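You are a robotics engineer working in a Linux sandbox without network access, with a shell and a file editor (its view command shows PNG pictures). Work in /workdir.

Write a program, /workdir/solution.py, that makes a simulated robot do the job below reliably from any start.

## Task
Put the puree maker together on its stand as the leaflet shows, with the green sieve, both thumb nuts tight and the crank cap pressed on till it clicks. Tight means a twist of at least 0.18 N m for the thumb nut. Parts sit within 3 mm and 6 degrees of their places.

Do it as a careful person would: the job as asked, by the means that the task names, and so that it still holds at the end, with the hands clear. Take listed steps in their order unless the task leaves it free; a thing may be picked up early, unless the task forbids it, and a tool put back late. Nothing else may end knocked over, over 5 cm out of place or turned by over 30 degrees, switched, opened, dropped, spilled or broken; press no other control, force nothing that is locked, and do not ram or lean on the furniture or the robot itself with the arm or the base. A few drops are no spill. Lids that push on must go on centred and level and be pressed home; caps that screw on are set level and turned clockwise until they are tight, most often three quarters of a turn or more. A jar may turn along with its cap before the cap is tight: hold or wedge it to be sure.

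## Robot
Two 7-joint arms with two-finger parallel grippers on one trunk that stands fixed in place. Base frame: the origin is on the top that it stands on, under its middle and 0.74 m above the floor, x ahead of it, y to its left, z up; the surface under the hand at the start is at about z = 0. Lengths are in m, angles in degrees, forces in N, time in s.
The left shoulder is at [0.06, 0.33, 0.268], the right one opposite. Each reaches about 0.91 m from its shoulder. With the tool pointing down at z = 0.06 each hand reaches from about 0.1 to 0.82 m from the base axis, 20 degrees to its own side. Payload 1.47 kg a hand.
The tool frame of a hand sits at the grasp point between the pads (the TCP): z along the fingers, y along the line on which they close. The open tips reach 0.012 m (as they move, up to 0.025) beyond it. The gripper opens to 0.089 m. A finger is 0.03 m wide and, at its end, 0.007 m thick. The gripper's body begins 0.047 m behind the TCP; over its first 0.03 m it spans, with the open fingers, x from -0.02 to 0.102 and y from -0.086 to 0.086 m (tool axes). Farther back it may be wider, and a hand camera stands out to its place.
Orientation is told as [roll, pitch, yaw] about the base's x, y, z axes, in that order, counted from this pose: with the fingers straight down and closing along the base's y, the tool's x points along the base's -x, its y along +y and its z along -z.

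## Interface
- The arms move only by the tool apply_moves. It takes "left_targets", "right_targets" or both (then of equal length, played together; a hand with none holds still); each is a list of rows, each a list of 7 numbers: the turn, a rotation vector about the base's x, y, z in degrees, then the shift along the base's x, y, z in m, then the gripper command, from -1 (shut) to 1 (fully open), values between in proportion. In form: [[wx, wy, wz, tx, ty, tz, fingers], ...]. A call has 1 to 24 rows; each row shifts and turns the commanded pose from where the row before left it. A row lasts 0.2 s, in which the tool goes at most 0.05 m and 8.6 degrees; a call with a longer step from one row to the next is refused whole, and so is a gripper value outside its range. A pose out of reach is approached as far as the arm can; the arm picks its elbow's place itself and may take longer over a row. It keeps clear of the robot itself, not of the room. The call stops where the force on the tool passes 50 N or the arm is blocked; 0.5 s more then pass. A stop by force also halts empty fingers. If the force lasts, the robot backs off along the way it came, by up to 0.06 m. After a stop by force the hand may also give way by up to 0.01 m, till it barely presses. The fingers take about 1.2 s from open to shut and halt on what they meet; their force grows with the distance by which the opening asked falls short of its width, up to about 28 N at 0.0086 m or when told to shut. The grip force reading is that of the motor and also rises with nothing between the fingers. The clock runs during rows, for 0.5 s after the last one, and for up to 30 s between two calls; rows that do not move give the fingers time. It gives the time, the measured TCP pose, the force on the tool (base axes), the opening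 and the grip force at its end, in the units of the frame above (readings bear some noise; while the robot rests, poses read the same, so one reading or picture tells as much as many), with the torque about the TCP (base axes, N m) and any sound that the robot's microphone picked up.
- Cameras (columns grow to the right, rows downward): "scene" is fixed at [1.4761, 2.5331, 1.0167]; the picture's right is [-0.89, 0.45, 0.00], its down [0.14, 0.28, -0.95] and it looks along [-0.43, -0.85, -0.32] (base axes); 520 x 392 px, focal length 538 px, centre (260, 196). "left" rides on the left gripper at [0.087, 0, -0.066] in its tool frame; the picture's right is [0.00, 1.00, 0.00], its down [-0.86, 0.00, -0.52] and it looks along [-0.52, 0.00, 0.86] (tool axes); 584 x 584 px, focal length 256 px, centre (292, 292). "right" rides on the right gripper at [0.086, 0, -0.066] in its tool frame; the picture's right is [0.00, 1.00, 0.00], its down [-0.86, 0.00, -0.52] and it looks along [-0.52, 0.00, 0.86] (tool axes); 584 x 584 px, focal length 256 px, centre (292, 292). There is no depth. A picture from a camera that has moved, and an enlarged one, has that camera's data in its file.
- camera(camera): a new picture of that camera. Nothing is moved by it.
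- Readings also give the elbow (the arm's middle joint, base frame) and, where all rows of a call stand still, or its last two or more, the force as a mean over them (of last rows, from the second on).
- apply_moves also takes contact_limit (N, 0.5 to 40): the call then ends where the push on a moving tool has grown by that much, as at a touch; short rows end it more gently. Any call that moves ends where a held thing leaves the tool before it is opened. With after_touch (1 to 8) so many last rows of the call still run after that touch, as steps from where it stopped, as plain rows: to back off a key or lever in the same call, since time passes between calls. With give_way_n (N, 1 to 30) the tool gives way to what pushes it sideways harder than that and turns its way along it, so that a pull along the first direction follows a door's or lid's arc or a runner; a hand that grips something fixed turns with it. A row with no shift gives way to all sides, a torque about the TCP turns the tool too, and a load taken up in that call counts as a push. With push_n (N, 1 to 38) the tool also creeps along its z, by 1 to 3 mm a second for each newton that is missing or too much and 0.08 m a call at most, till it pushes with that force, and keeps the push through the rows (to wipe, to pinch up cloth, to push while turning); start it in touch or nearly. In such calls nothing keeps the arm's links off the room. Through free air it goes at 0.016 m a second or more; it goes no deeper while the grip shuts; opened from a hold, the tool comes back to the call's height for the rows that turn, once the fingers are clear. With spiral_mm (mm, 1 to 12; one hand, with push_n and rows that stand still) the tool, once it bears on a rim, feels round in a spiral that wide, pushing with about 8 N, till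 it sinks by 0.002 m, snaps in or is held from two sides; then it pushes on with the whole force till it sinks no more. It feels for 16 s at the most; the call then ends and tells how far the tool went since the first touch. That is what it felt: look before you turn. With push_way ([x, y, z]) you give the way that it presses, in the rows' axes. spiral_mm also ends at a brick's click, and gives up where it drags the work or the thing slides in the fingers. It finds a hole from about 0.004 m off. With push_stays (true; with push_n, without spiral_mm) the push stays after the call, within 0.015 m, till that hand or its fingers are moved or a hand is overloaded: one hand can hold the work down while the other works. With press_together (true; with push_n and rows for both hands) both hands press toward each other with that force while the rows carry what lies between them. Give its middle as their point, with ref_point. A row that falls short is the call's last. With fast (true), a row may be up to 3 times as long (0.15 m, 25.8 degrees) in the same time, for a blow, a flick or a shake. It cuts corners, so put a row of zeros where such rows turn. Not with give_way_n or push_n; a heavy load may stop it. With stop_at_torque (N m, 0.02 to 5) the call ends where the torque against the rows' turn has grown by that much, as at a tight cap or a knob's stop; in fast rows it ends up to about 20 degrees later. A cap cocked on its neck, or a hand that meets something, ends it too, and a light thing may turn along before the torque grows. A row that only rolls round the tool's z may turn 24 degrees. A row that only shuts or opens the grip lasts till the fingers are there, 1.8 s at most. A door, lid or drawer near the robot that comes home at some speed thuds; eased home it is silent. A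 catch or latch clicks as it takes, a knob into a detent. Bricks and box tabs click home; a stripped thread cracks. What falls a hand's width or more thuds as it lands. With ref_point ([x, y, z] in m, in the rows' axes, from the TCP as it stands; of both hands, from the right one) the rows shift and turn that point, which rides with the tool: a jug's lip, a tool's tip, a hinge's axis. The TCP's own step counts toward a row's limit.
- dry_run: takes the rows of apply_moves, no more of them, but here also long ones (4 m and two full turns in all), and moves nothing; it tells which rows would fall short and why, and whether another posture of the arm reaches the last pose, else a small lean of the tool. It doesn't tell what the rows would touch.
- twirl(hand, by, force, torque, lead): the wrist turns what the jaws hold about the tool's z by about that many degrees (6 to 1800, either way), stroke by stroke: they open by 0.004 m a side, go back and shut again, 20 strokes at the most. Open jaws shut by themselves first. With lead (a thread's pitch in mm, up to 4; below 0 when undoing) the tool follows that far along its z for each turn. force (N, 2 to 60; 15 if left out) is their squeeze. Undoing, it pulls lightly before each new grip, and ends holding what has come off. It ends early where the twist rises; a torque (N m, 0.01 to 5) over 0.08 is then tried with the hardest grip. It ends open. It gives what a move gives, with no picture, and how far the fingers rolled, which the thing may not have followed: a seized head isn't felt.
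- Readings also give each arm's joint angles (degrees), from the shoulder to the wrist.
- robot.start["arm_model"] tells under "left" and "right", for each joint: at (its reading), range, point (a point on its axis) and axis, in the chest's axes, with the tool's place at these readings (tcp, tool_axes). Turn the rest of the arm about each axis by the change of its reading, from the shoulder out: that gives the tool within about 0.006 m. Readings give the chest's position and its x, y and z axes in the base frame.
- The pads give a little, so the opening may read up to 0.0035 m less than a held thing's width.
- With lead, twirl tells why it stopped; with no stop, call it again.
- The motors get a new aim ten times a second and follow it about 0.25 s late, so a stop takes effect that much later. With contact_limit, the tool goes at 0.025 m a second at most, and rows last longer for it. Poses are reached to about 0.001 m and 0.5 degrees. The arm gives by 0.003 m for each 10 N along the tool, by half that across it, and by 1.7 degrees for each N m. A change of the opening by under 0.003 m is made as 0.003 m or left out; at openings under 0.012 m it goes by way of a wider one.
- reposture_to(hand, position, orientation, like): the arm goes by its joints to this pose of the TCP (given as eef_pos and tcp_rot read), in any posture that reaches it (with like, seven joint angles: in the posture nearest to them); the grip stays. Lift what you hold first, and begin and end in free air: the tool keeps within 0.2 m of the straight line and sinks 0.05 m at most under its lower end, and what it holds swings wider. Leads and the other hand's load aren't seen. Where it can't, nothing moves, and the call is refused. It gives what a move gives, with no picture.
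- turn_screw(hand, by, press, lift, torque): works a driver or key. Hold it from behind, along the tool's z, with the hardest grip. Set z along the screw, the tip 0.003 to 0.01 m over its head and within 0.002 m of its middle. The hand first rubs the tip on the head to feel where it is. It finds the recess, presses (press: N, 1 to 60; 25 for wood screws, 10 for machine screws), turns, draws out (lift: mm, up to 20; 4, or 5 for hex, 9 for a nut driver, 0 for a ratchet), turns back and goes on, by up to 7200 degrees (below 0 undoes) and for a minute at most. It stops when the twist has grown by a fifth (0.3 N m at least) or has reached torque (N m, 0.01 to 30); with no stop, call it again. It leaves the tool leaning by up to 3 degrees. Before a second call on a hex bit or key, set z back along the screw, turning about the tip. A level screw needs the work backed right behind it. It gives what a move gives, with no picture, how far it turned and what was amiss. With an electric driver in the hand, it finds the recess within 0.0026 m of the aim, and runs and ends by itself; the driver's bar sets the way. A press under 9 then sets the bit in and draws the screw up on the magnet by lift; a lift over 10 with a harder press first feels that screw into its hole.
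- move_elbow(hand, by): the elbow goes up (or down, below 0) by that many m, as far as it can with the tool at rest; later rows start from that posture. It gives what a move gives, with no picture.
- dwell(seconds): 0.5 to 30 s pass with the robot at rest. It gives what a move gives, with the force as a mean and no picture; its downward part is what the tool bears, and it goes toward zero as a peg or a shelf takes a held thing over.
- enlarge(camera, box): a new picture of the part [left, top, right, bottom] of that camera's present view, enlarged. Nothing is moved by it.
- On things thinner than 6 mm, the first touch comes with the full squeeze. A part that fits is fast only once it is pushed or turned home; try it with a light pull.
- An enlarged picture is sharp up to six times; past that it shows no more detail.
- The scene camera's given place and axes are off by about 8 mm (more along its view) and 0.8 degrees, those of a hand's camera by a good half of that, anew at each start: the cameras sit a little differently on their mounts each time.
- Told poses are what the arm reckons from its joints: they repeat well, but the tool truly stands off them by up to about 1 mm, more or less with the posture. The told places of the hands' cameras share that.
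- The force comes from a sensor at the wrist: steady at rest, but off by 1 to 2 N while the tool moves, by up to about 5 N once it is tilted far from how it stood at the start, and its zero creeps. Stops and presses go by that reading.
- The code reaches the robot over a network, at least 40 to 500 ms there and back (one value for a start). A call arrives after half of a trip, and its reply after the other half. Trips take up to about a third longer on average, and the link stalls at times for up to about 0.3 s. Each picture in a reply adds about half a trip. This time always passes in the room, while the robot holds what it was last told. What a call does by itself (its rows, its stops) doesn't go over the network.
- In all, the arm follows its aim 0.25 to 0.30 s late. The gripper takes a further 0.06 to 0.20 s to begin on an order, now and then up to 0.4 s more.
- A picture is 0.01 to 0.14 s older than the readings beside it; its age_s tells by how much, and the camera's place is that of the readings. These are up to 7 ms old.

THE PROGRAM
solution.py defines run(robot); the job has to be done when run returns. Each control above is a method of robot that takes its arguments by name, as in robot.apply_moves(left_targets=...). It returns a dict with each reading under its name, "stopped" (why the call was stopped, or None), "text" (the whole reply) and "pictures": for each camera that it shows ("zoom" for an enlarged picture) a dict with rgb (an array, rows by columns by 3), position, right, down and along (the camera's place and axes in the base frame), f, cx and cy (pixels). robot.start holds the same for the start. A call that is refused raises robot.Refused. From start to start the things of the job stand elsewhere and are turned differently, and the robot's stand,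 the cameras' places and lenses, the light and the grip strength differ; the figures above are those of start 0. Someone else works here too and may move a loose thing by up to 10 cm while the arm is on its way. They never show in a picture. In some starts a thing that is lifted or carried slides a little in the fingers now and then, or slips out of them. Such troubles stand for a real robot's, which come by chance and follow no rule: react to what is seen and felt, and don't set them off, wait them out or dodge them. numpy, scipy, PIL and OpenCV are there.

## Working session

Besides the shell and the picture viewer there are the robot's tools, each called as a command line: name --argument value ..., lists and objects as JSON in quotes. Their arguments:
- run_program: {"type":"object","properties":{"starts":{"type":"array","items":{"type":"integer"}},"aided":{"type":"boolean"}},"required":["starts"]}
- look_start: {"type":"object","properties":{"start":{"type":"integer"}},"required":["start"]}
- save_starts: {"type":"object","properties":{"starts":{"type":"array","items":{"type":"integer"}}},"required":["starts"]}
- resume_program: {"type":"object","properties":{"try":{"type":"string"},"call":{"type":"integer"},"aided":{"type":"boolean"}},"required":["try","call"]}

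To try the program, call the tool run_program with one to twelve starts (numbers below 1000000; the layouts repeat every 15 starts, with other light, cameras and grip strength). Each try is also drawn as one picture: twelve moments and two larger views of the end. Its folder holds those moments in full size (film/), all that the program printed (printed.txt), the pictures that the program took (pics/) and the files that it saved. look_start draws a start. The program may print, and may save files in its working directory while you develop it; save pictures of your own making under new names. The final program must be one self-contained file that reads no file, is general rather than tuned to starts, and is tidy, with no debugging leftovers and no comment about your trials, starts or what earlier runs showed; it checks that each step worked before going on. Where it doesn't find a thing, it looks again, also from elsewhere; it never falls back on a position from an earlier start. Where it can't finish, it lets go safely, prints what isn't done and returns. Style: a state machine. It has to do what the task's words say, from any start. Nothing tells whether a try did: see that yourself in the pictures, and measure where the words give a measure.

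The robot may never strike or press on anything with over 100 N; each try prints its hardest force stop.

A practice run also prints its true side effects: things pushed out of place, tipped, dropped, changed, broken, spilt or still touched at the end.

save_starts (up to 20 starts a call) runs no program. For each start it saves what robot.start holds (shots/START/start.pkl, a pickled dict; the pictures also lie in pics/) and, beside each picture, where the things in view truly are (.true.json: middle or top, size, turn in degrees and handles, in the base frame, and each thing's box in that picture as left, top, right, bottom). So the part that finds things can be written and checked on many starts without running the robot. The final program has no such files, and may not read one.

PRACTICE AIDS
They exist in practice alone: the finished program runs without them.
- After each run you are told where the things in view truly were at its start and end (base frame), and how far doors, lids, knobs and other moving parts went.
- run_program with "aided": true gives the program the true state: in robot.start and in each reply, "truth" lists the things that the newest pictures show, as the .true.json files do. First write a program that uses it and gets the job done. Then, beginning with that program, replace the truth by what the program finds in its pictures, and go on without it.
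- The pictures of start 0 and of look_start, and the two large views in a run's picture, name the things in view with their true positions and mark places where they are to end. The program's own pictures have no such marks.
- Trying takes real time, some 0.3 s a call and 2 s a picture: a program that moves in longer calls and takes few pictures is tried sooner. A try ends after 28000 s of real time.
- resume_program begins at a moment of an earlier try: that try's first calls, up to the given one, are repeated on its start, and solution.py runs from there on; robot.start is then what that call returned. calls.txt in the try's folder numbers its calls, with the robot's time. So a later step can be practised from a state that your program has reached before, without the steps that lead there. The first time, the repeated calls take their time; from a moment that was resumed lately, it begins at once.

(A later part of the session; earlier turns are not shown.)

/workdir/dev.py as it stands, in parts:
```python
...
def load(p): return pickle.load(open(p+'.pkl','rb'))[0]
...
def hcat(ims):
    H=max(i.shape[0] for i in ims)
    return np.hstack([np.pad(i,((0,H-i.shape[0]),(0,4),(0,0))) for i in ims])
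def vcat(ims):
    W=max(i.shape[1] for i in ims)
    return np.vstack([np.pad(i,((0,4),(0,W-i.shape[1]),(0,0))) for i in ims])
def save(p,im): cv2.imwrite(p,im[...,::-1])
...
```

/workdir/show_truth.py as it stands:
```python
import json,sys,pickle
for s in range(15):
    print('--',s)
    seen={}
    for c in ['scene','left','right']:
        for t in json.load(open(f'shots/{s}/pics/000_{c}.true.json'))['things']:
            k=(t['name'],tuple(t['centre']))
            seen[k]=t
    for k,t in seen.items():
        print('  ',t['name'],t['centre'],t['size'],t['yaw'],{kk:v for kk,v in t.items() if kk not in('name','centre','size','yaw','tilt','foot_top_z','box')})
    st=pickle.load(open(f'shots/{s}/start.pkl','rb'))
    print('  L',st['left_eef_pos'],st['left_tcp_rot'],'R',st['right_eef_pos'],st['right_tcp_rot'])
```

```bash
cd /workdir && ls -la . src runs | head -100 && cat src/a_base.py src/b_kin.py build.py
```

```text
.:
total 104
drwxr-xr-x  8 agent agent 4096 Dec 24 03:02 .
drwxr-xr-x 22 root  root  4096 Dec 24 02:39 ..
-rw-r--r--  1 agent agent  226 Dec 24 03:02 build.py
-rw-r--r--  1 agent agent 6704 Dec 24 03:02 core.py
-rw-r--r--  1 agent agent 6655 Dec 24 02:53 dev.py
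-rw-r--r--  1 agent agent  780 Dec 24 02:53 g1.py
-rw-r--r--  1 agent agent  279 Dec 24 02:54 g2.py
-rw-r--r--  1 agent agent 1606 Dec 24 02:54 g3.py
-rw-r--r--  1 agent agent  159 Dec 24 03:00 g4.py
-rw-r--r--  1 agent agent 1399 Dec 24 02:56 kin.py
-rw-r--r--  1 agent agent 2255 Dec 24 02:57 kin2.py
-rw-r--r--  1 agent agent 2369 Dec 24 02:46 lib0.py
-rw-r--r--  1 agent agent  460 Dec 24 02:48 mont.py
drwxr-xr-x  2 agent agent 4096 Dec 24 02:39 pics
drwxr-xr-x 18 agent agent 4096 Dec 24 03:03 runs
drwxr-xr-x 17 agent agent 4096 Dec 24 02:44 shots
-rw-r--r--  1 agent agent  601 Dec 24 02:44 show_truth.py
-rw-r--r--  1 agent agent 7761 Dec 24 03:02 solution.py
drwxr-xr-x  2 agent agent 4096 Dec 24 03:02 src
drwxr-xr-x  3 agent agent 4096 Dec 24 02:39 start0
-rw-r--r--  1 agent agent 1055 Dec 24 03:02 t_survey.py
drwxr-xr-x  2 agent agent 4096 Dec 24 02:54 tmp

runs:
total 72
drwxr-xr-x 18 agent agent 4096 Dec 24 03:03 .
drwxr-xr-x  8 agent agent 4096 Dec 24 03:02 ..
drwxr-xr-x  4 agent agent 4096 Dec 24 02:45 002_start13
drwxr-xr-x  4 agent agent 4096 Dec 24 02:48 003_start13
drwxr-xr-x  4 agent agent 4096 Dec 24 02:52 004_start13
drwxr-xr-x  4 agent agent 4096 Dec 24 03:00 005_start13
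drwxr-xr-x  4 agent agent 4096 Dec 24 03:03 006_start0
drwxr-xr-x  4 agent agent 4096 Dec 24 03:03 006_start1
drwxr-xr-x  4 agent agent 4096 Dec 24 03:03 006_start10
drwxr-xr-x  4 agent agent 4096 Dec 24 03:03 006_start11
drwxr-xr-x  4 agent agent 4096 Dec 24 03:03 006_start2
drwxr-xr-x  4 agent agent 4096 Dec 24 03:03 006_start3
drwxr-xr-x  4 agent agent 4096 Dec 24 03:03 006_start4
drwxr-xr-x  4 agent agent 4096 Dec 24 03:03 006_start5
drwxr-xr-x  4 agent agent 4096 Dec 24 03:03 006_start6
drwxr-xr-x  4 agent agent 4096 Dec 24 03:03 006_start7
drwxr-xr-x  4 agent agent 4096 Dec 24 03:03 006_start8
drwxr-xr-x  4 agent agent 4096 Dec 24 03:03 006_start9

src:
total 16
drwxr-xr-x 2 agent agent 4096 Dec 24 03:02 .
drwxr-xr-x 8 agent agent 4096 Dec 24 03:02 ..
-rw-r--r-- 1 agent agent 2795 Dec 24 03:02 a_base.py
-rw-r--r-- 1 agent agent 3909 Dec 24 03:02 b_kin.py
"""Assemble the puree maker on its stand, in the order of the leaflet.

The hand cameras find the parts by colour and shape and measure them by fitting outline models.
Each camera is calibrated on the stand before its hand is used.  A state machine (class Job)
fetches one part after the other, seats it by sight and feel, and checks it before going on.
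Lengths are in metres, angles in radians unless a name says otherwise.
"""
from dataclasses import dataclass, field

import cv2
import numpy as np
from scipy.ndimage import map_coordinates
from scipy.optimize import least_squares
from scipy.spatial.transform import Rotation

rad, deg = np.radians, np.degrees
UP = np.array([0.0, 0.0, 1.0])
TOOL_DOWN = np.diag([-1.0, 1.0, -1.0])


# ---------------------------------------------------------------- geometry

def norm(v):
    return np.linalg.norm(v, axis=-1)


def unit(v):
    return v / np.maximum(norm(v), 1e-12)[..., None]


def wrap(angle, period=2 * np.pi):
    return (angle + period / 2) % period - period / 2


def turn(axis, angle):
    """Rotation matrices about coordinate axis 0, 1 or 2, for one angle or an array of them."""
    angle = np.asarray(angle, float)
    i, j = (axis + 1) % 3, (axis + 2) % 3
    m = np.zeros(angle.shape + (3, 3))
    m[..., axis, axis] = 1
    m[..., i, i] = m[..., j, j] = np.cos(angle)
    m[..., j, i] = np.sin(angle)
    m[..., i, j] = -m[..., j, i]
    return m


def rotvec(matrix):
    return Rotation.from_matrix(matrix).as_rotvec()


def rotmat(vector):
    return cv2.Rodrigues(np.asarray(vector, float))[0]


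class Pose:
    """A rigid transform: position p and rotation R."""

    def __init__(self, p=(0, 0, 0), R=None):
        self.p = np.array(p, float)
        self.R = np.eye(3) if R is None else np.array(R, float)

    @staticmethod
    def level(x, y, z=0.0, yaw=0.0):
        return Pose((x, y, z), turn(2, yaw))

    def __matmul__(self, other):
        return Pose(self(other.p), self.R @ other.R)

    def __call__(self, points):
        return np.asarray(points) @ self.R.T + self.p

    def inverse(self):
        return Pose(-self.p @ self.R, self.R.T)

    def shifted(self, by):
        return Pose(self.p + by, self.R)

    def at_height(self, z):
        return Pose((self.p[0], self.p[1], z), self.R)

    def toward(self, other, share):
        return Pose(self.p + share * (other.p - self.p), rotmat(share * rotvec(other.R @ self.R.T)) @ self.R)

    @property
    def yaw(self):
        return np.arctan2(self.R[1, 0] - self.R[0, 1], self.R[0, 0] + self.R[1, 1])

    @property
    def tilt(self):
        return np.arccos(np.clip(self.R[2, 2], -1, 1))


def tool_at(position, yaw):
    """The tool pointing down, its camera looking in the direction yaw."""
    return Pose(position, turn(2, yaw) @ TOOL_DOWN)


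# ---------------------------------------------------------------- kinematics

class Arm:
    """Forward and closed-form inverse kinematics, with all joints counted about +z or +y."""

    def __init__(self, model, chest):
        points, axes = np.array(model["point"]), unit(np.array(model["axis"]))
        tcp, frame = np.array(model["tcp"]), np.array(model["tool_axes"]).T
        for i, reading in enumerate(rad(model["at"])):
            back = rotmat(-reading * axes[i])
            points[i + 1:] = (points[i + 1:] - points[i]) @ back.T + points[i]
            axes[i + 1:] = axes[i + 1:] @ back.T
            tcp, frame = back @ (tcp - points[i]) + points[i], back @ frame
        self.sign = np.sign(axes.sum(1))
        self.low, self.high = np.sort(rad(model["range"]) * self.sign[:, None]).T
        self.shoulder = points[0] + chest
        self.upper, self.fore, self.hand = (
            link * (1, 0, 1) for link in (points[3] - points[0], points[4] - points[3], tcp - points[4]))
        self.flange = np.round(frame)

    def forward(self, q):
        """Elbow, wrist and TCP positions and the tool's rotation."""
        q = np.asarray(q)
        m = turn(2, q[..., 0]) @ turn(1, q[..., 1]) @ turn(2, q[..., 2])
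        elbow = self.shoulder + m @ self.upper
        m = m @ turn(1, q[..., 3])
        wrist = elbow + m @ self.fore
        m = m @ turn(2, q[..., 4]) @ turn(1, q[..., 5])
        return elbow, wrist, wrist + m @ self.hand, m @ turn(2, q[..., 6]) @ self.flange

    def tool(self, q):
        return Pose(*self.forward(q)[2:])

    def postures(self, pose):
        """The joint angles that reach a pose, sampled over the last joint's range."""
        q7 = rad(np.arange(-170, 171, 5.0))
        m6 = pose.R @ self.flange.T @ turn(2, -q7)
        wrist, hinge = pose.p - self.shoulder - m6 @ self.hand, m6[..., 1]
        a, b = norm(self.upper), norm(self.fore)
        bend = (norm(wrist) ** 2 - a * a - b * b) / (2 * a * b)
        q4 = (np.arccos(bend.clip(-1, 1)) + np.arctan2(self.upper[0], self.upper[2])
              - np.arctan2(self.fore[0], self.fore[2]))
        elbow = turn(1, q4)
        line, forearm = unit(self.upper + elbow @ self.fore), elbow[..., 2]
        along = (line * forearm).sum(1)
        across = forearm - along[:, None] * line
        local = np.stack([line, unit(across), np.cross(line, unit(across))], -2)
        wrist = unit(wrist)
        lean = (wrist * hinge).sum(1)
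        side = hinge - lean[:, None] * wrist
        swivel = -along * lean / np.maximum(norm(across) * norm(side), 1e-9)
        possible = (abs(bend) < 1) & (abs(swivel) < 1)
        rest = np.sqrt((1 - swivel ** 2).clip(0))[:, None] * np.cross(wrist, unit(side))
        found = []
        for branch in (1, -1):
            out = swivel[:, None] * unit(side) + branch * rest
            m3 = np.stack([wrist, out, np.cross(wrist, out)], -1) @ local
            n = np.swapaxes(m3 @ elbow, 1, 2) @ m6
            q5, q6 = np.arctan2(-n[:, 0, 1], n[:, 1, 1]), np.arctan2(-n[:, 2, 0], n[:, 2, 2])
            for s in (1, -1):
                q = np.c_[np.arctan2(s * m3[:, 1, 2], s * m3[:, 0, 2]), s * np.arccos(m3[:, 2, 2].clip(-1, 1)),
                          np.arctan2(s * m3[:, 2, 1], -s * m3[:, 2, 0]), q4, q5, q6, q7]
                found.append(q[possible & ((q > self.low) & (q < self.high)).all(1)])
        return np.concatenate(found)

    def strain(self, q):
        """A cost that grows near the joints' ends, with the elbow's swivel and with a flipped wrist."""
        room = np.minimum(q - self.low, self.high - q)
        near_end = (np.maximum(0, 1 - room / rad([25, 35, 25, 14, 12, 15, 35])) ** 2).sum(-1)
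        stretched = np.maximum(0, 1 - (q[..., 3] - rad(22)) / rad(35)) ** 2
        swivel = np.sin(q[..., 4]) ** 2 + 0.3 * q[..., 2] ** 2
        return 4 * near_end + 4 * stretched + swivel + 0.6 * (abs(q[..., 4]) > np.pi / 2)
import sys,glob
src=''.join(open(f).read() for f in sorted(glob.glob('/workdir/src/*.py')))
open('/workdir/core.py','w').write(src)
for f in sys.argv[1:]: src+='\n\n'+open(f).read()
open('/workdir/solution.py','w').write(src)
```

```bash
cd /workdir && cat dev.py && cat t_survey.py lib0.py && python3 show_truth.py | head -60
```

```text
import numpy as np, pickle, cv2
from scipy.spatial.transform import Rotation as Rot
from scipy.optimize import least_squares
from scipy.ndimage import map_coordinates
np.set_printoptions(precision=4,suppress=True,linewidth=160)
def load(p): return pickle.load(open(p+'.pkl','rb'))[0]
def cam(pic,cal=np.zeros(6)):
    A=np.array([pic['right'],pic['down'],pic['along']],float)
    U,_,V=np.linalg.svd(A); A=U@V
    return np.array(pic['position'])+cal[3:]@A, Rot.from_rotvec(cal[:3]).as_matrix()@A
def proj(pic,P,cal=np.zeros(6)):
    C,A=cam(pic,cal); d=(np.array(P)-C)@A.T
    return np.stack([pic['cx']+pic['f']*d[...,0]/d[...,2]-.5,pic['cy']+pic['f']*d[...,1]/d[...,2]-.5],-1)
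def rays(pic,uv,cal=np.zeros(6)):
    C,A=cam(pic,cal); uv=np.atleast_2d(np.array(uv,float))
    return C,np.c_[(uv[:,0]+.5-pic['cx'])/pic['f'],(uv[:,1]+.5-pic['cy'])/pic['f'],np.ones(len(uv))]@A
def back(pic,uv,z,cal=np.zeros(6)):
    C,d=rays(pic,uv,cal); return C+d*((z-C[2])/d[:,2])[:,None]
def tri(obs):
    M=np.zeros((3,3)); b=np.zeros(3)
    for pic,uv,cal in obs:
        C,d=rays(pic,uv,cal); d=d[0]/np.linalg.norm(d[0]); Q=np.eye(3)-np.outer(d,d); M+=Q; b+=Q@C
    return np.linalg.solve(M,b)
def ortho(pic,origin,ex,ey,rx,ry,res,cal=np.zeros(6),grid=0.005):
    xs=np.arange(rx[0],rx[1],res); ys=np.arange(ry[1],ry[0],-res)
    P=np.array(origin)+xs[None,:,None]*np.array(ex)+ys[:,None,None]*np.array(ey)
    uv=proj(pic,P,cal).astype(np.float32)
    im=cv2.remap(pic['rgb'],uv[...,0],uv[...,1],cv2.INTER_CUBIC)
    if grid:
        ov=im.copy()
        for k in range(int(np.ceil(rx[0]/grid)),int(rx[1]/grid)+1):
            u=int(round((k*grid-rx[0])/res)); cv2.line(ov,(u,0),(u,len(ys)),(0,255,255) if k%2==0 else (0,100,255),1)
            if k%2==0: cv2.putText(im,f'{k*grid*1000:.0f}',(u+2,12),0,0.4,(255,255,0),1);cv2.putText(ov,f'{k*grid*1000:.0f}',(u+2,12),0,0.4,(255,255,0),1)
        for k in range(int(np.ceil(ry[0]/grid)),int(ry[1]/grid)+1):
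            v=int(round((ry[1]-k*grid)/res)); cv2.line(ov,(0,v),(len(xs),v),(0,255,255) if k%2==0 else (0,100,255),1)
            if k%2==0: cv2.putText(im,f'{k*grid*1000:.0f}',(2,v-2),0,0.4,(255,255,0),1);cv2.putText(ov,f'{k*grid*1000:.0f}',(2,v-2),0,0.4,(255,255,0),1)
        im=cv2.addWeighted(im,.7,ov,.3,0)
    return im
def hcat(ims):
    H=max(i.shape[0] for i in ims)
    return np.hstack([np.pad(i,((0,H-i.shape[0]),(0,4),(0,0))) for i in ims])
def vcat(ims):
    W=max(i.shape[1] for i in ims)
    return np.vstack([np.pad(i,((0,4),(0,W-i.shape[1]),(0,0))) for i in ims])
def save(p,im): cv2.imwrite(p,im[...,::-1])
def chans(pic):
    if 'ch' not in pic:
        im=cv2.GaussianBlur(pic['rgb'].astype(np.float32),(0,0),0.8); R,G,B=im[...,0],im[...,1],im[...,2]
        pic['ch']=dict(green=G-R,R=R,B=B,G=G,L=(R+G+B)/3,red=R-G*1.0,yel=(R+G)/2-B,cool=B-R)
    return pic['ch']
def circ(r,n=48,c=(0,0)):
    a=(np.arange(n)+.5)*2*np.pi/n; N=np.c_[np.cos(a),np.sin(a)]; return np.array(c)+r*N,N
def edge(xy,N,z,ch,sign,C=None,zlo=None,xylo=None,only=None):
    """sign>0: channel is higher on the inner (-N) side"""
    z=np.full(len(xy),z,float); xy=xy.copy()
    facing=((C[:2]-xy)*N).sum(1)>0 if C is not None else None
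    if zlo is not None:
        z[facing]=zlo
        if xylo is not None: xy[facing]=xylo[facing]
    ok=np.ones(len(xy),bool)
    if only=='far': ok=~facing
    if only=='near': ok=facing
    return np.c_[xy,z],np.c_[N,np.zeros(len(N))],ch,sign,ok
def world(P,pose):
    c,s=np.cos(pose[2]),np.sin(pose[2]); return P@np.array([[c,s,0],[-s,c,0],[0,0,1]])+[pose[0],pose[1],0]
def local(P,pose):
    c,s=np.cos(pose[2]),np.sin(pose[2]); return (P-[pose[0],pose[1],0])@np.array([[c,-s,0],[s,c,0],[0,0,1]])
def search(pic,cal,P,N,ch,sign,ok,pose,L):
    W=world(P,pose); T=np.c_[-N[:,1],N[:,0],0*N[:,0]]
    uv=proj(pic,W,cal); t=proj(pic,world(P+T*1e-4,pose),cal)-uv; o=proj(pic,world(P+N*1e-4,pose),cal)-uv
    t/=np.linalg.norm(t,axis=1)[:,None]; n=np.c_[t[:,1],-t[:,0]]; n*=np.sign((n*o).sum(1))[:,None]
    s=np.arange(-L,L+.1,.5)
    g=0
    for k in(-1.5,0,1.5):
        q=uv[:,None]+n[:,None]*s[None,:,None]+k*t[:,None]
        g=g+map_coordinates(chans(pic)[ch],[q[...,1],q[...,0]],order=1,mode='nearest')/3
    d=-sign*(np.roll(g,-2,1)-np.roll(g,2,1)); d[:,:2]=0; d[:,-2:]=0
    i=np.argmax(d*np.exp(-.5*(s/L)**2),1).clip(3,len(s)-4); r=np.arange(len(i))
    a,b,c=d[r,i-1],d[r,i],d[r,i+1]; off=s[i]+.5*np.clip((a-c)/(2*(a-2*b+c)-1e-9),-1,1)
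    good=ok&(b>5)&(uv.min(1)>L)&(uv.max(1)<584-L)
    return uv+n*off[:,None],n,good
def fit(views,model,p0,free,Ls=(12,8,5,3,3),prior={},verbose=True):
    """views: (pic,calname); p0: dict name->array/float"""
    p={k:np.array(v,float) for k,v in p0.items()}
    def unpack(x):
        q=dict(p); i=0
        for k in free: n=p[k].size; q[k]=x[i:i+n].reshape(p[k].shape); i+=n
        return q
    for L in Ls:
        M=[]
        for pic,cn in views:
            Cl=local(cam(pic,p[cn])[0],p['pose'])
            M.append((Cl,[search(pic,p[cn],*e,p['pose'],L) for e in model(p,Cl)]))
        def res(x,split=False):
            q=unpack(x); out=[]
            for (pic,cn),(Cl,ms) in zip(views,M):
                out.append(np.concatenate([((proj(pic,world(e[0],q['pose']),q[cn])-m)*n).sum(1)[g] for e,(m,n,g) in zip(model(q,Cl),ms)]))
            if split: return out
            return np.concatenate(out+[np.atleast_1d((q[k]-np.array(p0[k]))/s) for k,s in prior.items()])
        r=least_squares(res,np.concatenate([p[k].ravel() for k in free]),loss='cauchy',f_scale=max(.5,L/5),x_scale='jac',max_nfev=30)
        p=unpack(r.x)
    if verbose:
        print('med res px',[round(float(np.median(np.abs(o))),2) for o in res(r.x,True)])
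        print({k:np.round(p[k],5).tolist() for k in free})
    return p
def overlay(pic,cal,model,p):
    im=pic['rgb'].copy(); Cl=local(cam(pic,cal)[0],p['pose'])
    for e in model(p,Cl):
        for u,v in proj(pic,world(e[0],p['pose']),cal)[e[4]]: cv2.circle(im,(int(round(u)),int(round(v))),1,(255,0,255),-1)
    return im
def stand(p,C):
    E=[]
    a,b=p['a'],p['b']; t=np.linspace(-1,1,14)
    xy=np.r_[np.c_[t*.08,t*0+b],np.c_[t*.08,t*0-b],np.c_[t*0+a,t*.03],np.c_[t*0-a,t*.03]]
    N=np.repeat([[0,1.],[0,-1],[1,0],[-1,0]],14,0)
    E.append(edge(xy,N,p['zp']-.001,'green',1,C,only='far'))
    E.append(edge(*circ(p['ro']),p['zr'],'R',1,C,zlo=p['zp'],only='far'))
    xy,N=circ(p['ri']); E.append(edge(xy,-N,p['zr'],'R',1,C,only='far'))
    for sx in(-1,1):
        for sy in(-1,1): E.append(edge(*circ(p['rs'],10,(sx*p['sx'],sy*p['sy'])),p['zs'],'green',-1,C,zlo=p['zp']))
        E.append(edge(*circ(p['rsh'],14,(sx*p['px'],0)),p['zsh'],'L',1,C,only='near'))
    return E
def run(robot):
    import pickle
    st=robot.start; arms={h:Arm(st['arm_model'][h],st['chest position']) for h in('left','right')}
    out=[]
    def rep(h,q):
        a=arms[h]; T=a.tool(rad(q))
        try: r=robot.reposture_to(hand=h,position=T.p.tolist(),orientation=Rotation.from_matrix(T.R@TOOL_DOWN).as_euler('xyz',degrees=True).tolist(),like=(np.array(q)*a.sign).tolist())
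        except robot.Refused as e: print('REFUSED',e); return None
        print(h,r['t'],r[h+'_eef_pos'],r[h+'_tcp_rot'],r[h+'_joint angles'],r['stopped']); return r
    robot.apply_moves(**{h+'_targets':[[0,0,0,0,0,(0.42-st[h+'_eef_pos'][2])/3,1]]*3 for h in arms})
    post=lambda az:[az,-55,0,133,0,71,0]
    rep('right',[-75,-25,0,115,0,90,0])
    for h,s in(('left',1),('right',-1)):
        for az in(-50,5,60):
            r=rep(h,post(az*s))
            if r:
                c=robot.camera(camera=h); out.append((h,c['pictures'][h],{k:v for k,v in c.items() if k!='pictures'}))
        rep(h,[75*s,-25,0,115,0,90,0])
    pickle.dump(out,open('survey.pkl','wb'))
import numpy as np, pickle, time
from scipy.spatial.transform import Rotation as Rot
from PIL import Image
R0=np.diag([-1.,1,-1])
def rmat(rpy): return Rot.from_euler('xyz',rpy,degrees=True).as_matrix()@R0
class Bot:
    def __init__(s,robot):
        s.r=robot; s.last=robot.start; s.n=0
        s.grip={h:(1.0 if robot.start[h+'_width']>0.085 else -1) for h in('left','right')}
    def pose(s,h): return np.array(s.last[h+'_eef_pos']),rmat(s.last[h+'_tcp_rot'])
    def rows(s,h,p,R,step=0.04,astep=8):
        p0,R0_=s.pose(h)
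        d=np.array(p)-p0; w=np.degrees(Rot.from_matrix(R@R0_.T).as_rotvec())
        n=int(max(1,np.ceil(np.linalg.norm(d)/step),np.ceil(np.linalg.norm(w)/astep)))
        return [list(map(float,[*(w/n),*(d/n),s.grip[h]]))]*n
    def go(s,h,p,rpy=None,R=None,step=0.04,**kw):
        if R is None: R=rmat(rpy) if rpy is not None else s.pose(h)[1]
        rows=s.rows(h,p,R,step)
        for i in range(0,len(rows),24):
            s.last=s.r.apply_moves(**{h+'_targets':rows[i:i+24]},**kw)
            if s.last['stopped']: print('STOP',s.last['stopped']); break
        print(h,'at',s.last[h+'_eef_pos'],s.last[h+'_tcp_rot'],s.last[h+'_contact_force'],s.last[h+'_joint angles'],list(s.last.get('pictures',{})))
        return s.last
    def save(s,name,pic):
        pickle.dump((pic,{k:v for k,v in s.last.items() if k!='pictures'}),open(name+'.pkl','wb')); Image.fromarray(pic['rgb']).save(name+'.png')
    def cam(s,h,name):
        r=s.r.camera(camera=h); s.save(name,r['pictures'][h]); return r['pictures'][h]
    def zoom(s,h,box,name):
        r=s.r.enlarge(camera=h,box=[int(b) for b in box]); s.save(name,r['pictures']['zoom']); return r['pictures']['zoom']
def proj(pic,P):
    d=np.array(P)-pic['position']; z=d@pic['along']
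    return np.stack([pic['cx']+pic['f']*(d@pic['right'])/z,pic['cy']+pic['f']*(d@pic['down'])/z],-1)
def backproj(pic,uv,z):
    uv=np.atleast_2d(np.array(uv,float))
    d=pic['along']+np.outer((uv[:,0]-pic['cx'])/pic['f'],pic['right'])+np.outer((uv[:,1]-pic['cy'])/pic['f'],pic['down'])
    return pic['position']+d*((z-pic['position'][2])/d[:,2])[:,None]
def zoom_at(b,h,pic,P,size,name):
    uv=proj(pic,P); dist=(np.array(P)-pic['position'])@pic['along']
    hw=max(49,pic['f']*size/2/dist)
    u=np.clip(uv[0],hw,584-hw); v=np.clip(uv[1],hw,584-hw)
    return b.zoom(h,[u-hw,v-hw,u+hw,v+hw],name)
-- 0
   puree bowl [0.314, 0.38, 0.026] [0.1, 0.098, 0.052] -173.0 {}
   puree hopper [0.495, 0.289, 0.025] [0.196, 0.128, 0.05] -141.0 {}
   fine sieve [0.417, 0.519, 0.009] [0.082, 0.082, 0.018] -38.0 {}
   puree paddle [0.209, 0.256, 0.044] [0.075, 0.072, 0.088] 144.0 {}
   bridge bar [0.276, -0.131, 0.008] [0.194, 0.025, 0.016] -47.0 {}
   puree crank [0.057, 0.093, 0.02] [0.073, 0.025, 0.04] 144.0 {}
   thumb nut [0.299, 0.061, 0.009] [0.029, 0.029, 0.017] -39.0 {}
   thumb nut [0.175, 0.153, 0.009] [0.029, 0.029, 0.017] -40.0 {}
   crank cap [0.135, 0.118, 0.01] [0.023, 0.023, 0.019] 51.0 {}
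   leaflet [0.555, -0.036, 0.133] [0.42, 0.193, 0.265] -141.0 {}
  L [0.3014, 0.4534, 0.4051] [0.0, -0.1, 0.2] R [0.3876, 0.0587, 0.3325] [0.0, -0.1, 0.0]
-- 1
   puree bowl [0.104, -0.128, 0.026] [0.1, 0.098, 0.052] 87.0 {}
   puree hopper [0.287, -0.029, 0.025] [0.196, 0.128, 0.05] -115.0 {}
   fine sieve [0.223, -0.292, 0.009] [0.082, 0.082, 0.018] 65.0 {}
   puree paddle [0.456, -0.222, 0.044] [0.075, 0.072, 0.088] -158.0 {}
   bridge bar [0.459, -0.451, 0.008] [0.194, 0.025, 0.016] -79.0 {}
   puree crank [0.539, -0.302, 0.02] [0.073, 0.025, 0.04] -128.0 {}
   thumb nut [0.633, -0.351, 0.009] [0.029, 0.029, 0.017] 162.0 {}
   thumb nut [0.445, -0.075, 0.009] [0.029, 0.029, 0.017] -76.0 {}
   crank cap [0.395, -0.135, 0.01] [0.023, 0.023, 0.019] 54.0 {}
   leaflet [0.503, 0.08, 0.133] [0.42, 0.193, 0.265] -45.0 {}
  L [0.3183, -0.0365, 0.4116] [0.0, 0.0, 0.0] R [0.327, -0.3301, 0.3569] [0.0, 0.0, 0.0]
-- 2
   puree bowl [0.336, 0.438, 0.026] [0.1, 0.098, 0.052] -8.0 {}
   puree hopper [0.526, 0.31, 0.025] [0.196, 0.128, 0.05] -124.0 {}
   fine sieve [0.473, 0.505, 0.009] [0.082, 0.082, 0.018] -8.0 {}
   puree paddle [0.266, 0.02, 0.044] [0.075, 0.072, 0.088] 32.0 {}
   bridge bar [0.093, 0.021, 0.008] [0.194, 0.025, 0.016] -44.0 {}
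   puree crank [0.159, 0.17, 0.02] [0.073, 0.025, 0.04] -155.0 {}
   thumb nut [0.282, -0.165, 0.009] [0.029, 0.029, 0.017] 80.0 {}
   thumb nut [0.353, 0.049, 0.009] [0.029, 0.029, 0.017] 89.0 {}
   crank cap [0.398, 0.098, 0.01] [0.023, 0.023, 0.019] 150.0 {}
   leaflet [0.628, 0.006, 0.133] [0.42, 0.193, 0.265] -139.0 {}
   coarse sieve [0.661, 0.421, 0.009] [0.082, 0.082, 0.018] -135.0 {}
  L [0.3903, 0.5083, 0.3344] [0.0, 0.0, 0.0] R [0.3893, 0.0404, 0.3308] [0.0, 0.0, 0.0]
-- 3
   puree bowl [0.196, 0.412, 0.026] [0.1, 0.098, 0.052] -168.0 {}
   puree hopper [0.374, 0.412, 0.025] [0.196, 0.128, 0.05] -89.0 {}
   fine sieve [0.08, 0.591, 0.009] [0.082, 0.082, 0.018] -35.0 {}
   puree paddle [0.401, 0.241, 0.044] [0.075, 0.072, 0.088] -13.0 {}
   bridge bar [0.052, 0.168, 0.008] [0.194, 0.025, 0.016] 38.0 {}
   puree crank [0.277, -0.106, 0.02] [0.073, 0.025, 0.04] 47.0 {}
   thumb nut [0.364, 0.164, 0.009] [0.029, 0.029, 0.017] -13.0 {}
   thumb nut [0.274, 0.066, 0.009] [0.029, 0.029, 0.017] 15.0 {}
   crank cap [0.136, 0.028, 0.01] [0.023, 0.023, 0.019] -124.0 {}
   coarse sieve [0.32, 0.615, 0.009] [0.082, 0.082, 0.018] -90.0 {}
   leaflet [0.589, 0.151, 0.133] [0.42, 0.193, 0.265] -94.0 {}
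  L [0.4158, 0.4878, 0.3057] [0.0, -0.1, 0.0] R [0.3173, 0.0439, 0.3686] [0.0, 0.0, 0.0]
-- 4
   puree bowl [0.36, -0.065, 0.026] [0.1, 0.098, 0.052] -165.0 {}
   puree hopper [0.238, 0.072, 0.025] [0.196, 0.128, 0.05] -44.0 {}
   fine sieve [0.099, -0.165, 0.009] [0.082, 0.082, 0.018] -111.0 {}
   puree paddle [0.435, -0.308, 0.044] [0.075, 0.072, 0.088] 172.0 {}
   bridge bar [0.303, -0.456, 0.008] [0.194, 0.025, 0.016] 157.0 {}
   puree crank [0.478, -0.434, 0.02] [0.073, 0.025, 0.04] -26.0 {}
   thumb nut [0.177, -0.297, 0.009] [0.029, 0.029, 0.017] -109.0 {}
   thumb nut [0.541, -0.199, 0.009] [0.029, 0.029, 0.017] -16.0 {}
   crank cap [0.586, -0.225, 0.01] [0.023, 0.023, 0.019] 162.0 {}Exception ignored on flushing sys.stdout:
BrokenPipeError: [Errno 32] Broken pipe
```

```bash
cd /workdir && cat > v1.py <<'E'
import pickle,sys
from dev import *
s=sys.argv[1]
S=pickle.load(open(f'runs/006_start{s}/survey.pkl','rb'))
ims=[p['rgb'] for h,p,r in S]
save('tmp/a.png',vcat([hcat(ims[:3]),hcat(ims[3:])]))
E
python3 v1.py 0; ls runs/006_start0 runs/004_start13 runs/003_start13
```

```text
runs/003_start13:
bar_top.pkl
bar_top.png
bar_top2.pkl
bar_top2.png
bar_top2_w.pkl
bar_top2_w.png
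bar_top_w.pkl
bar_top_w.png
calls.txt
cap_s.pkl
cap_s.png
cap_s_w.pkl
cap_s_w.png
cap_top.pkl
cap_top.png
cap_top_w.pkl
cap_top_w.png
crank_top.pkl
crank_top.png
crank_top_w.pkl
crank_top_w.png
film
film.png
hop_s.pkl
hop_s.png
hop_s_w.pkl
hop_s_w.png
hop_top.pkl
hop_top.png
hop_top_w.pkl
hop_top_w.png
nut_s.pkl
nut_s.png
nut_s_w.pkl
nut_s_w.png
nut_top.pkl
nut_top.png
nut_top_w.pkl
nut_top_w.png
paddle_s.pkl
paddle_s.png
paddle_s_w.pkl
paddle_s_w.png
paddle_top.pkl
paddle_top.png
paddle_top_w.pkl
paddle_top_w.png
pics
post_s.pkl
post_s.png
printed.txt
sieve_s.pkl
sieve_s.png
sieve_s_w.pkl
sieve_s_w.png
sieve_top.pkl
sieve_top.png
sieve_top_w.pkl
sieve_top_w.png
solution.py
stand_s.pkl
stand_s.png
stand_s_w.pkl
stand_s_w.png
stand_top.pkl
stand_top.png
stand_top_w.pkl
stand_top_w.png

runs/004_start13:
bar_s2.pkl
bar_s2.png
bar_s2_w.pkl
bar_s2_w.png
bowl_s.pkl
bowl_s.png
bowl_top.pkl
bowl_top.png
bowl_top_w.pkl
bowl_top_w.png
calls.txt
crank_s2.pkl
crank_s2.png
crank_s2_w.pkl
crank_s2_w.png
film
film.png
hop_s2.pkl
hop_s2.png
hop_s2_w.pkl
hop_s2_w.png
lst0.pkl
lst0.png
lst0_w.pkl
lst0_w.png
lst1.pkl
lst1.png
lst1_w.pkl
lst1_w.png
pad_s2.pkl
pad_s2.png
pad_s2_w.pkl
pad_s2_w.png
pics
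printed.txt
sieve_s2.pkl
sieve_s2.png
sieve_s2_w.pkl
sieve_s2_w.png
solution.py
st0.pkl
st0.png
st0_w.pkl
st0_w.png
st1.pkl
st1.png
st1_w.pkl
st1_w.png
st2.pkl
st2.png
st2_w.pkl
st2_w.png
st3.pkl
st3.png
st3_w.pkl
st3_w.png
st4.pkl
st4.png
st4_w.pkl
st4_w.png
st5.pkl
st5.png
st5_w.pkl
st5_w.png
st5p.pkl
st5p.png

runs/006_start0:
calls.txt
film
film.png
pics
printed.txt
solution.py
survey.pkl
```

View /workdir/tmp/a.png

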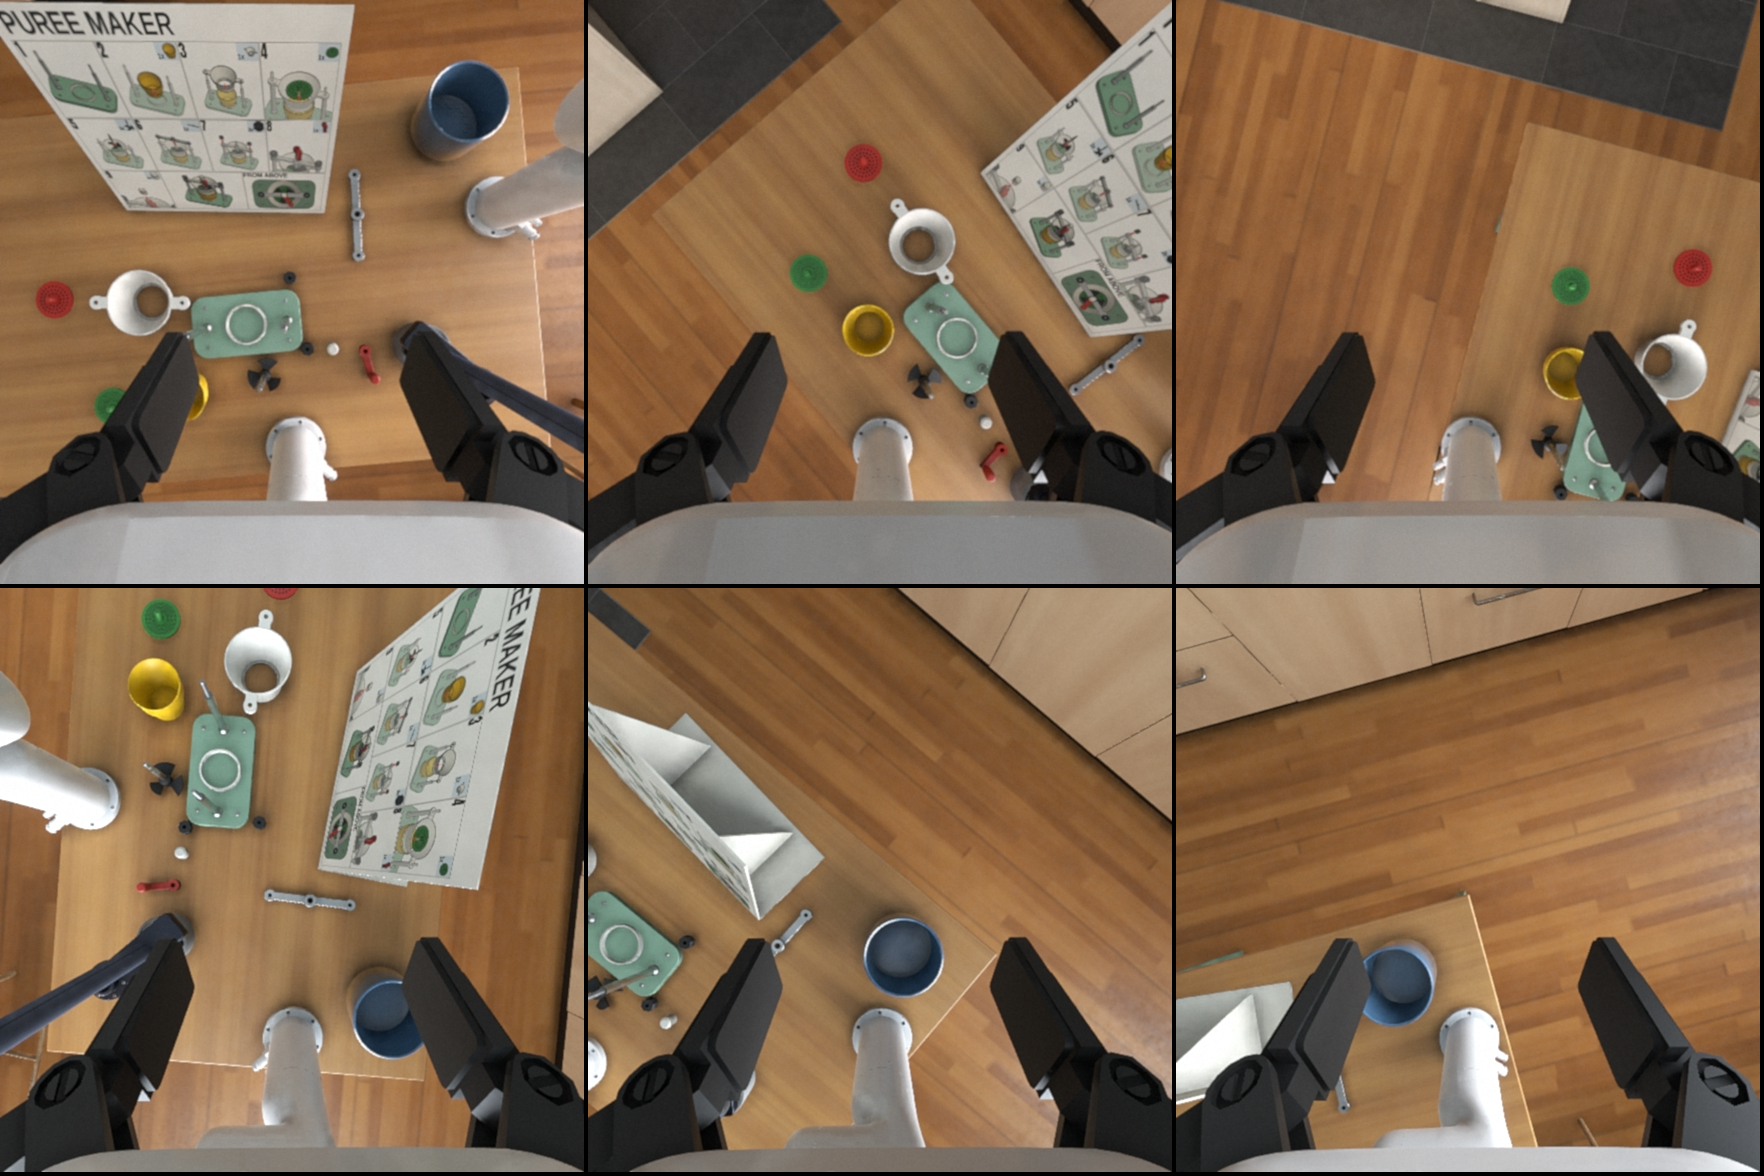

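```bash
cd /workdir && cat > v2.py <<'E'
import pickle,sys
from dev import *
ims=[]
for s in range(12):
    S=pickle.load(open(f'runs/006_start{s}/survey.pkl','rb'))
    k=0 if s%3!=1 else 3
    ims.append(cv2.resize(S[k][1]['rgb'][:500],None,fx=.8,fy=.8,interpolation=cv2.INTER_AREA))
save('tmp/a.png',vcat([hcat(ims[i:i+4]) for i in (0,4,8)]))
E
python3 v2.py
```

```text
(no output)
```

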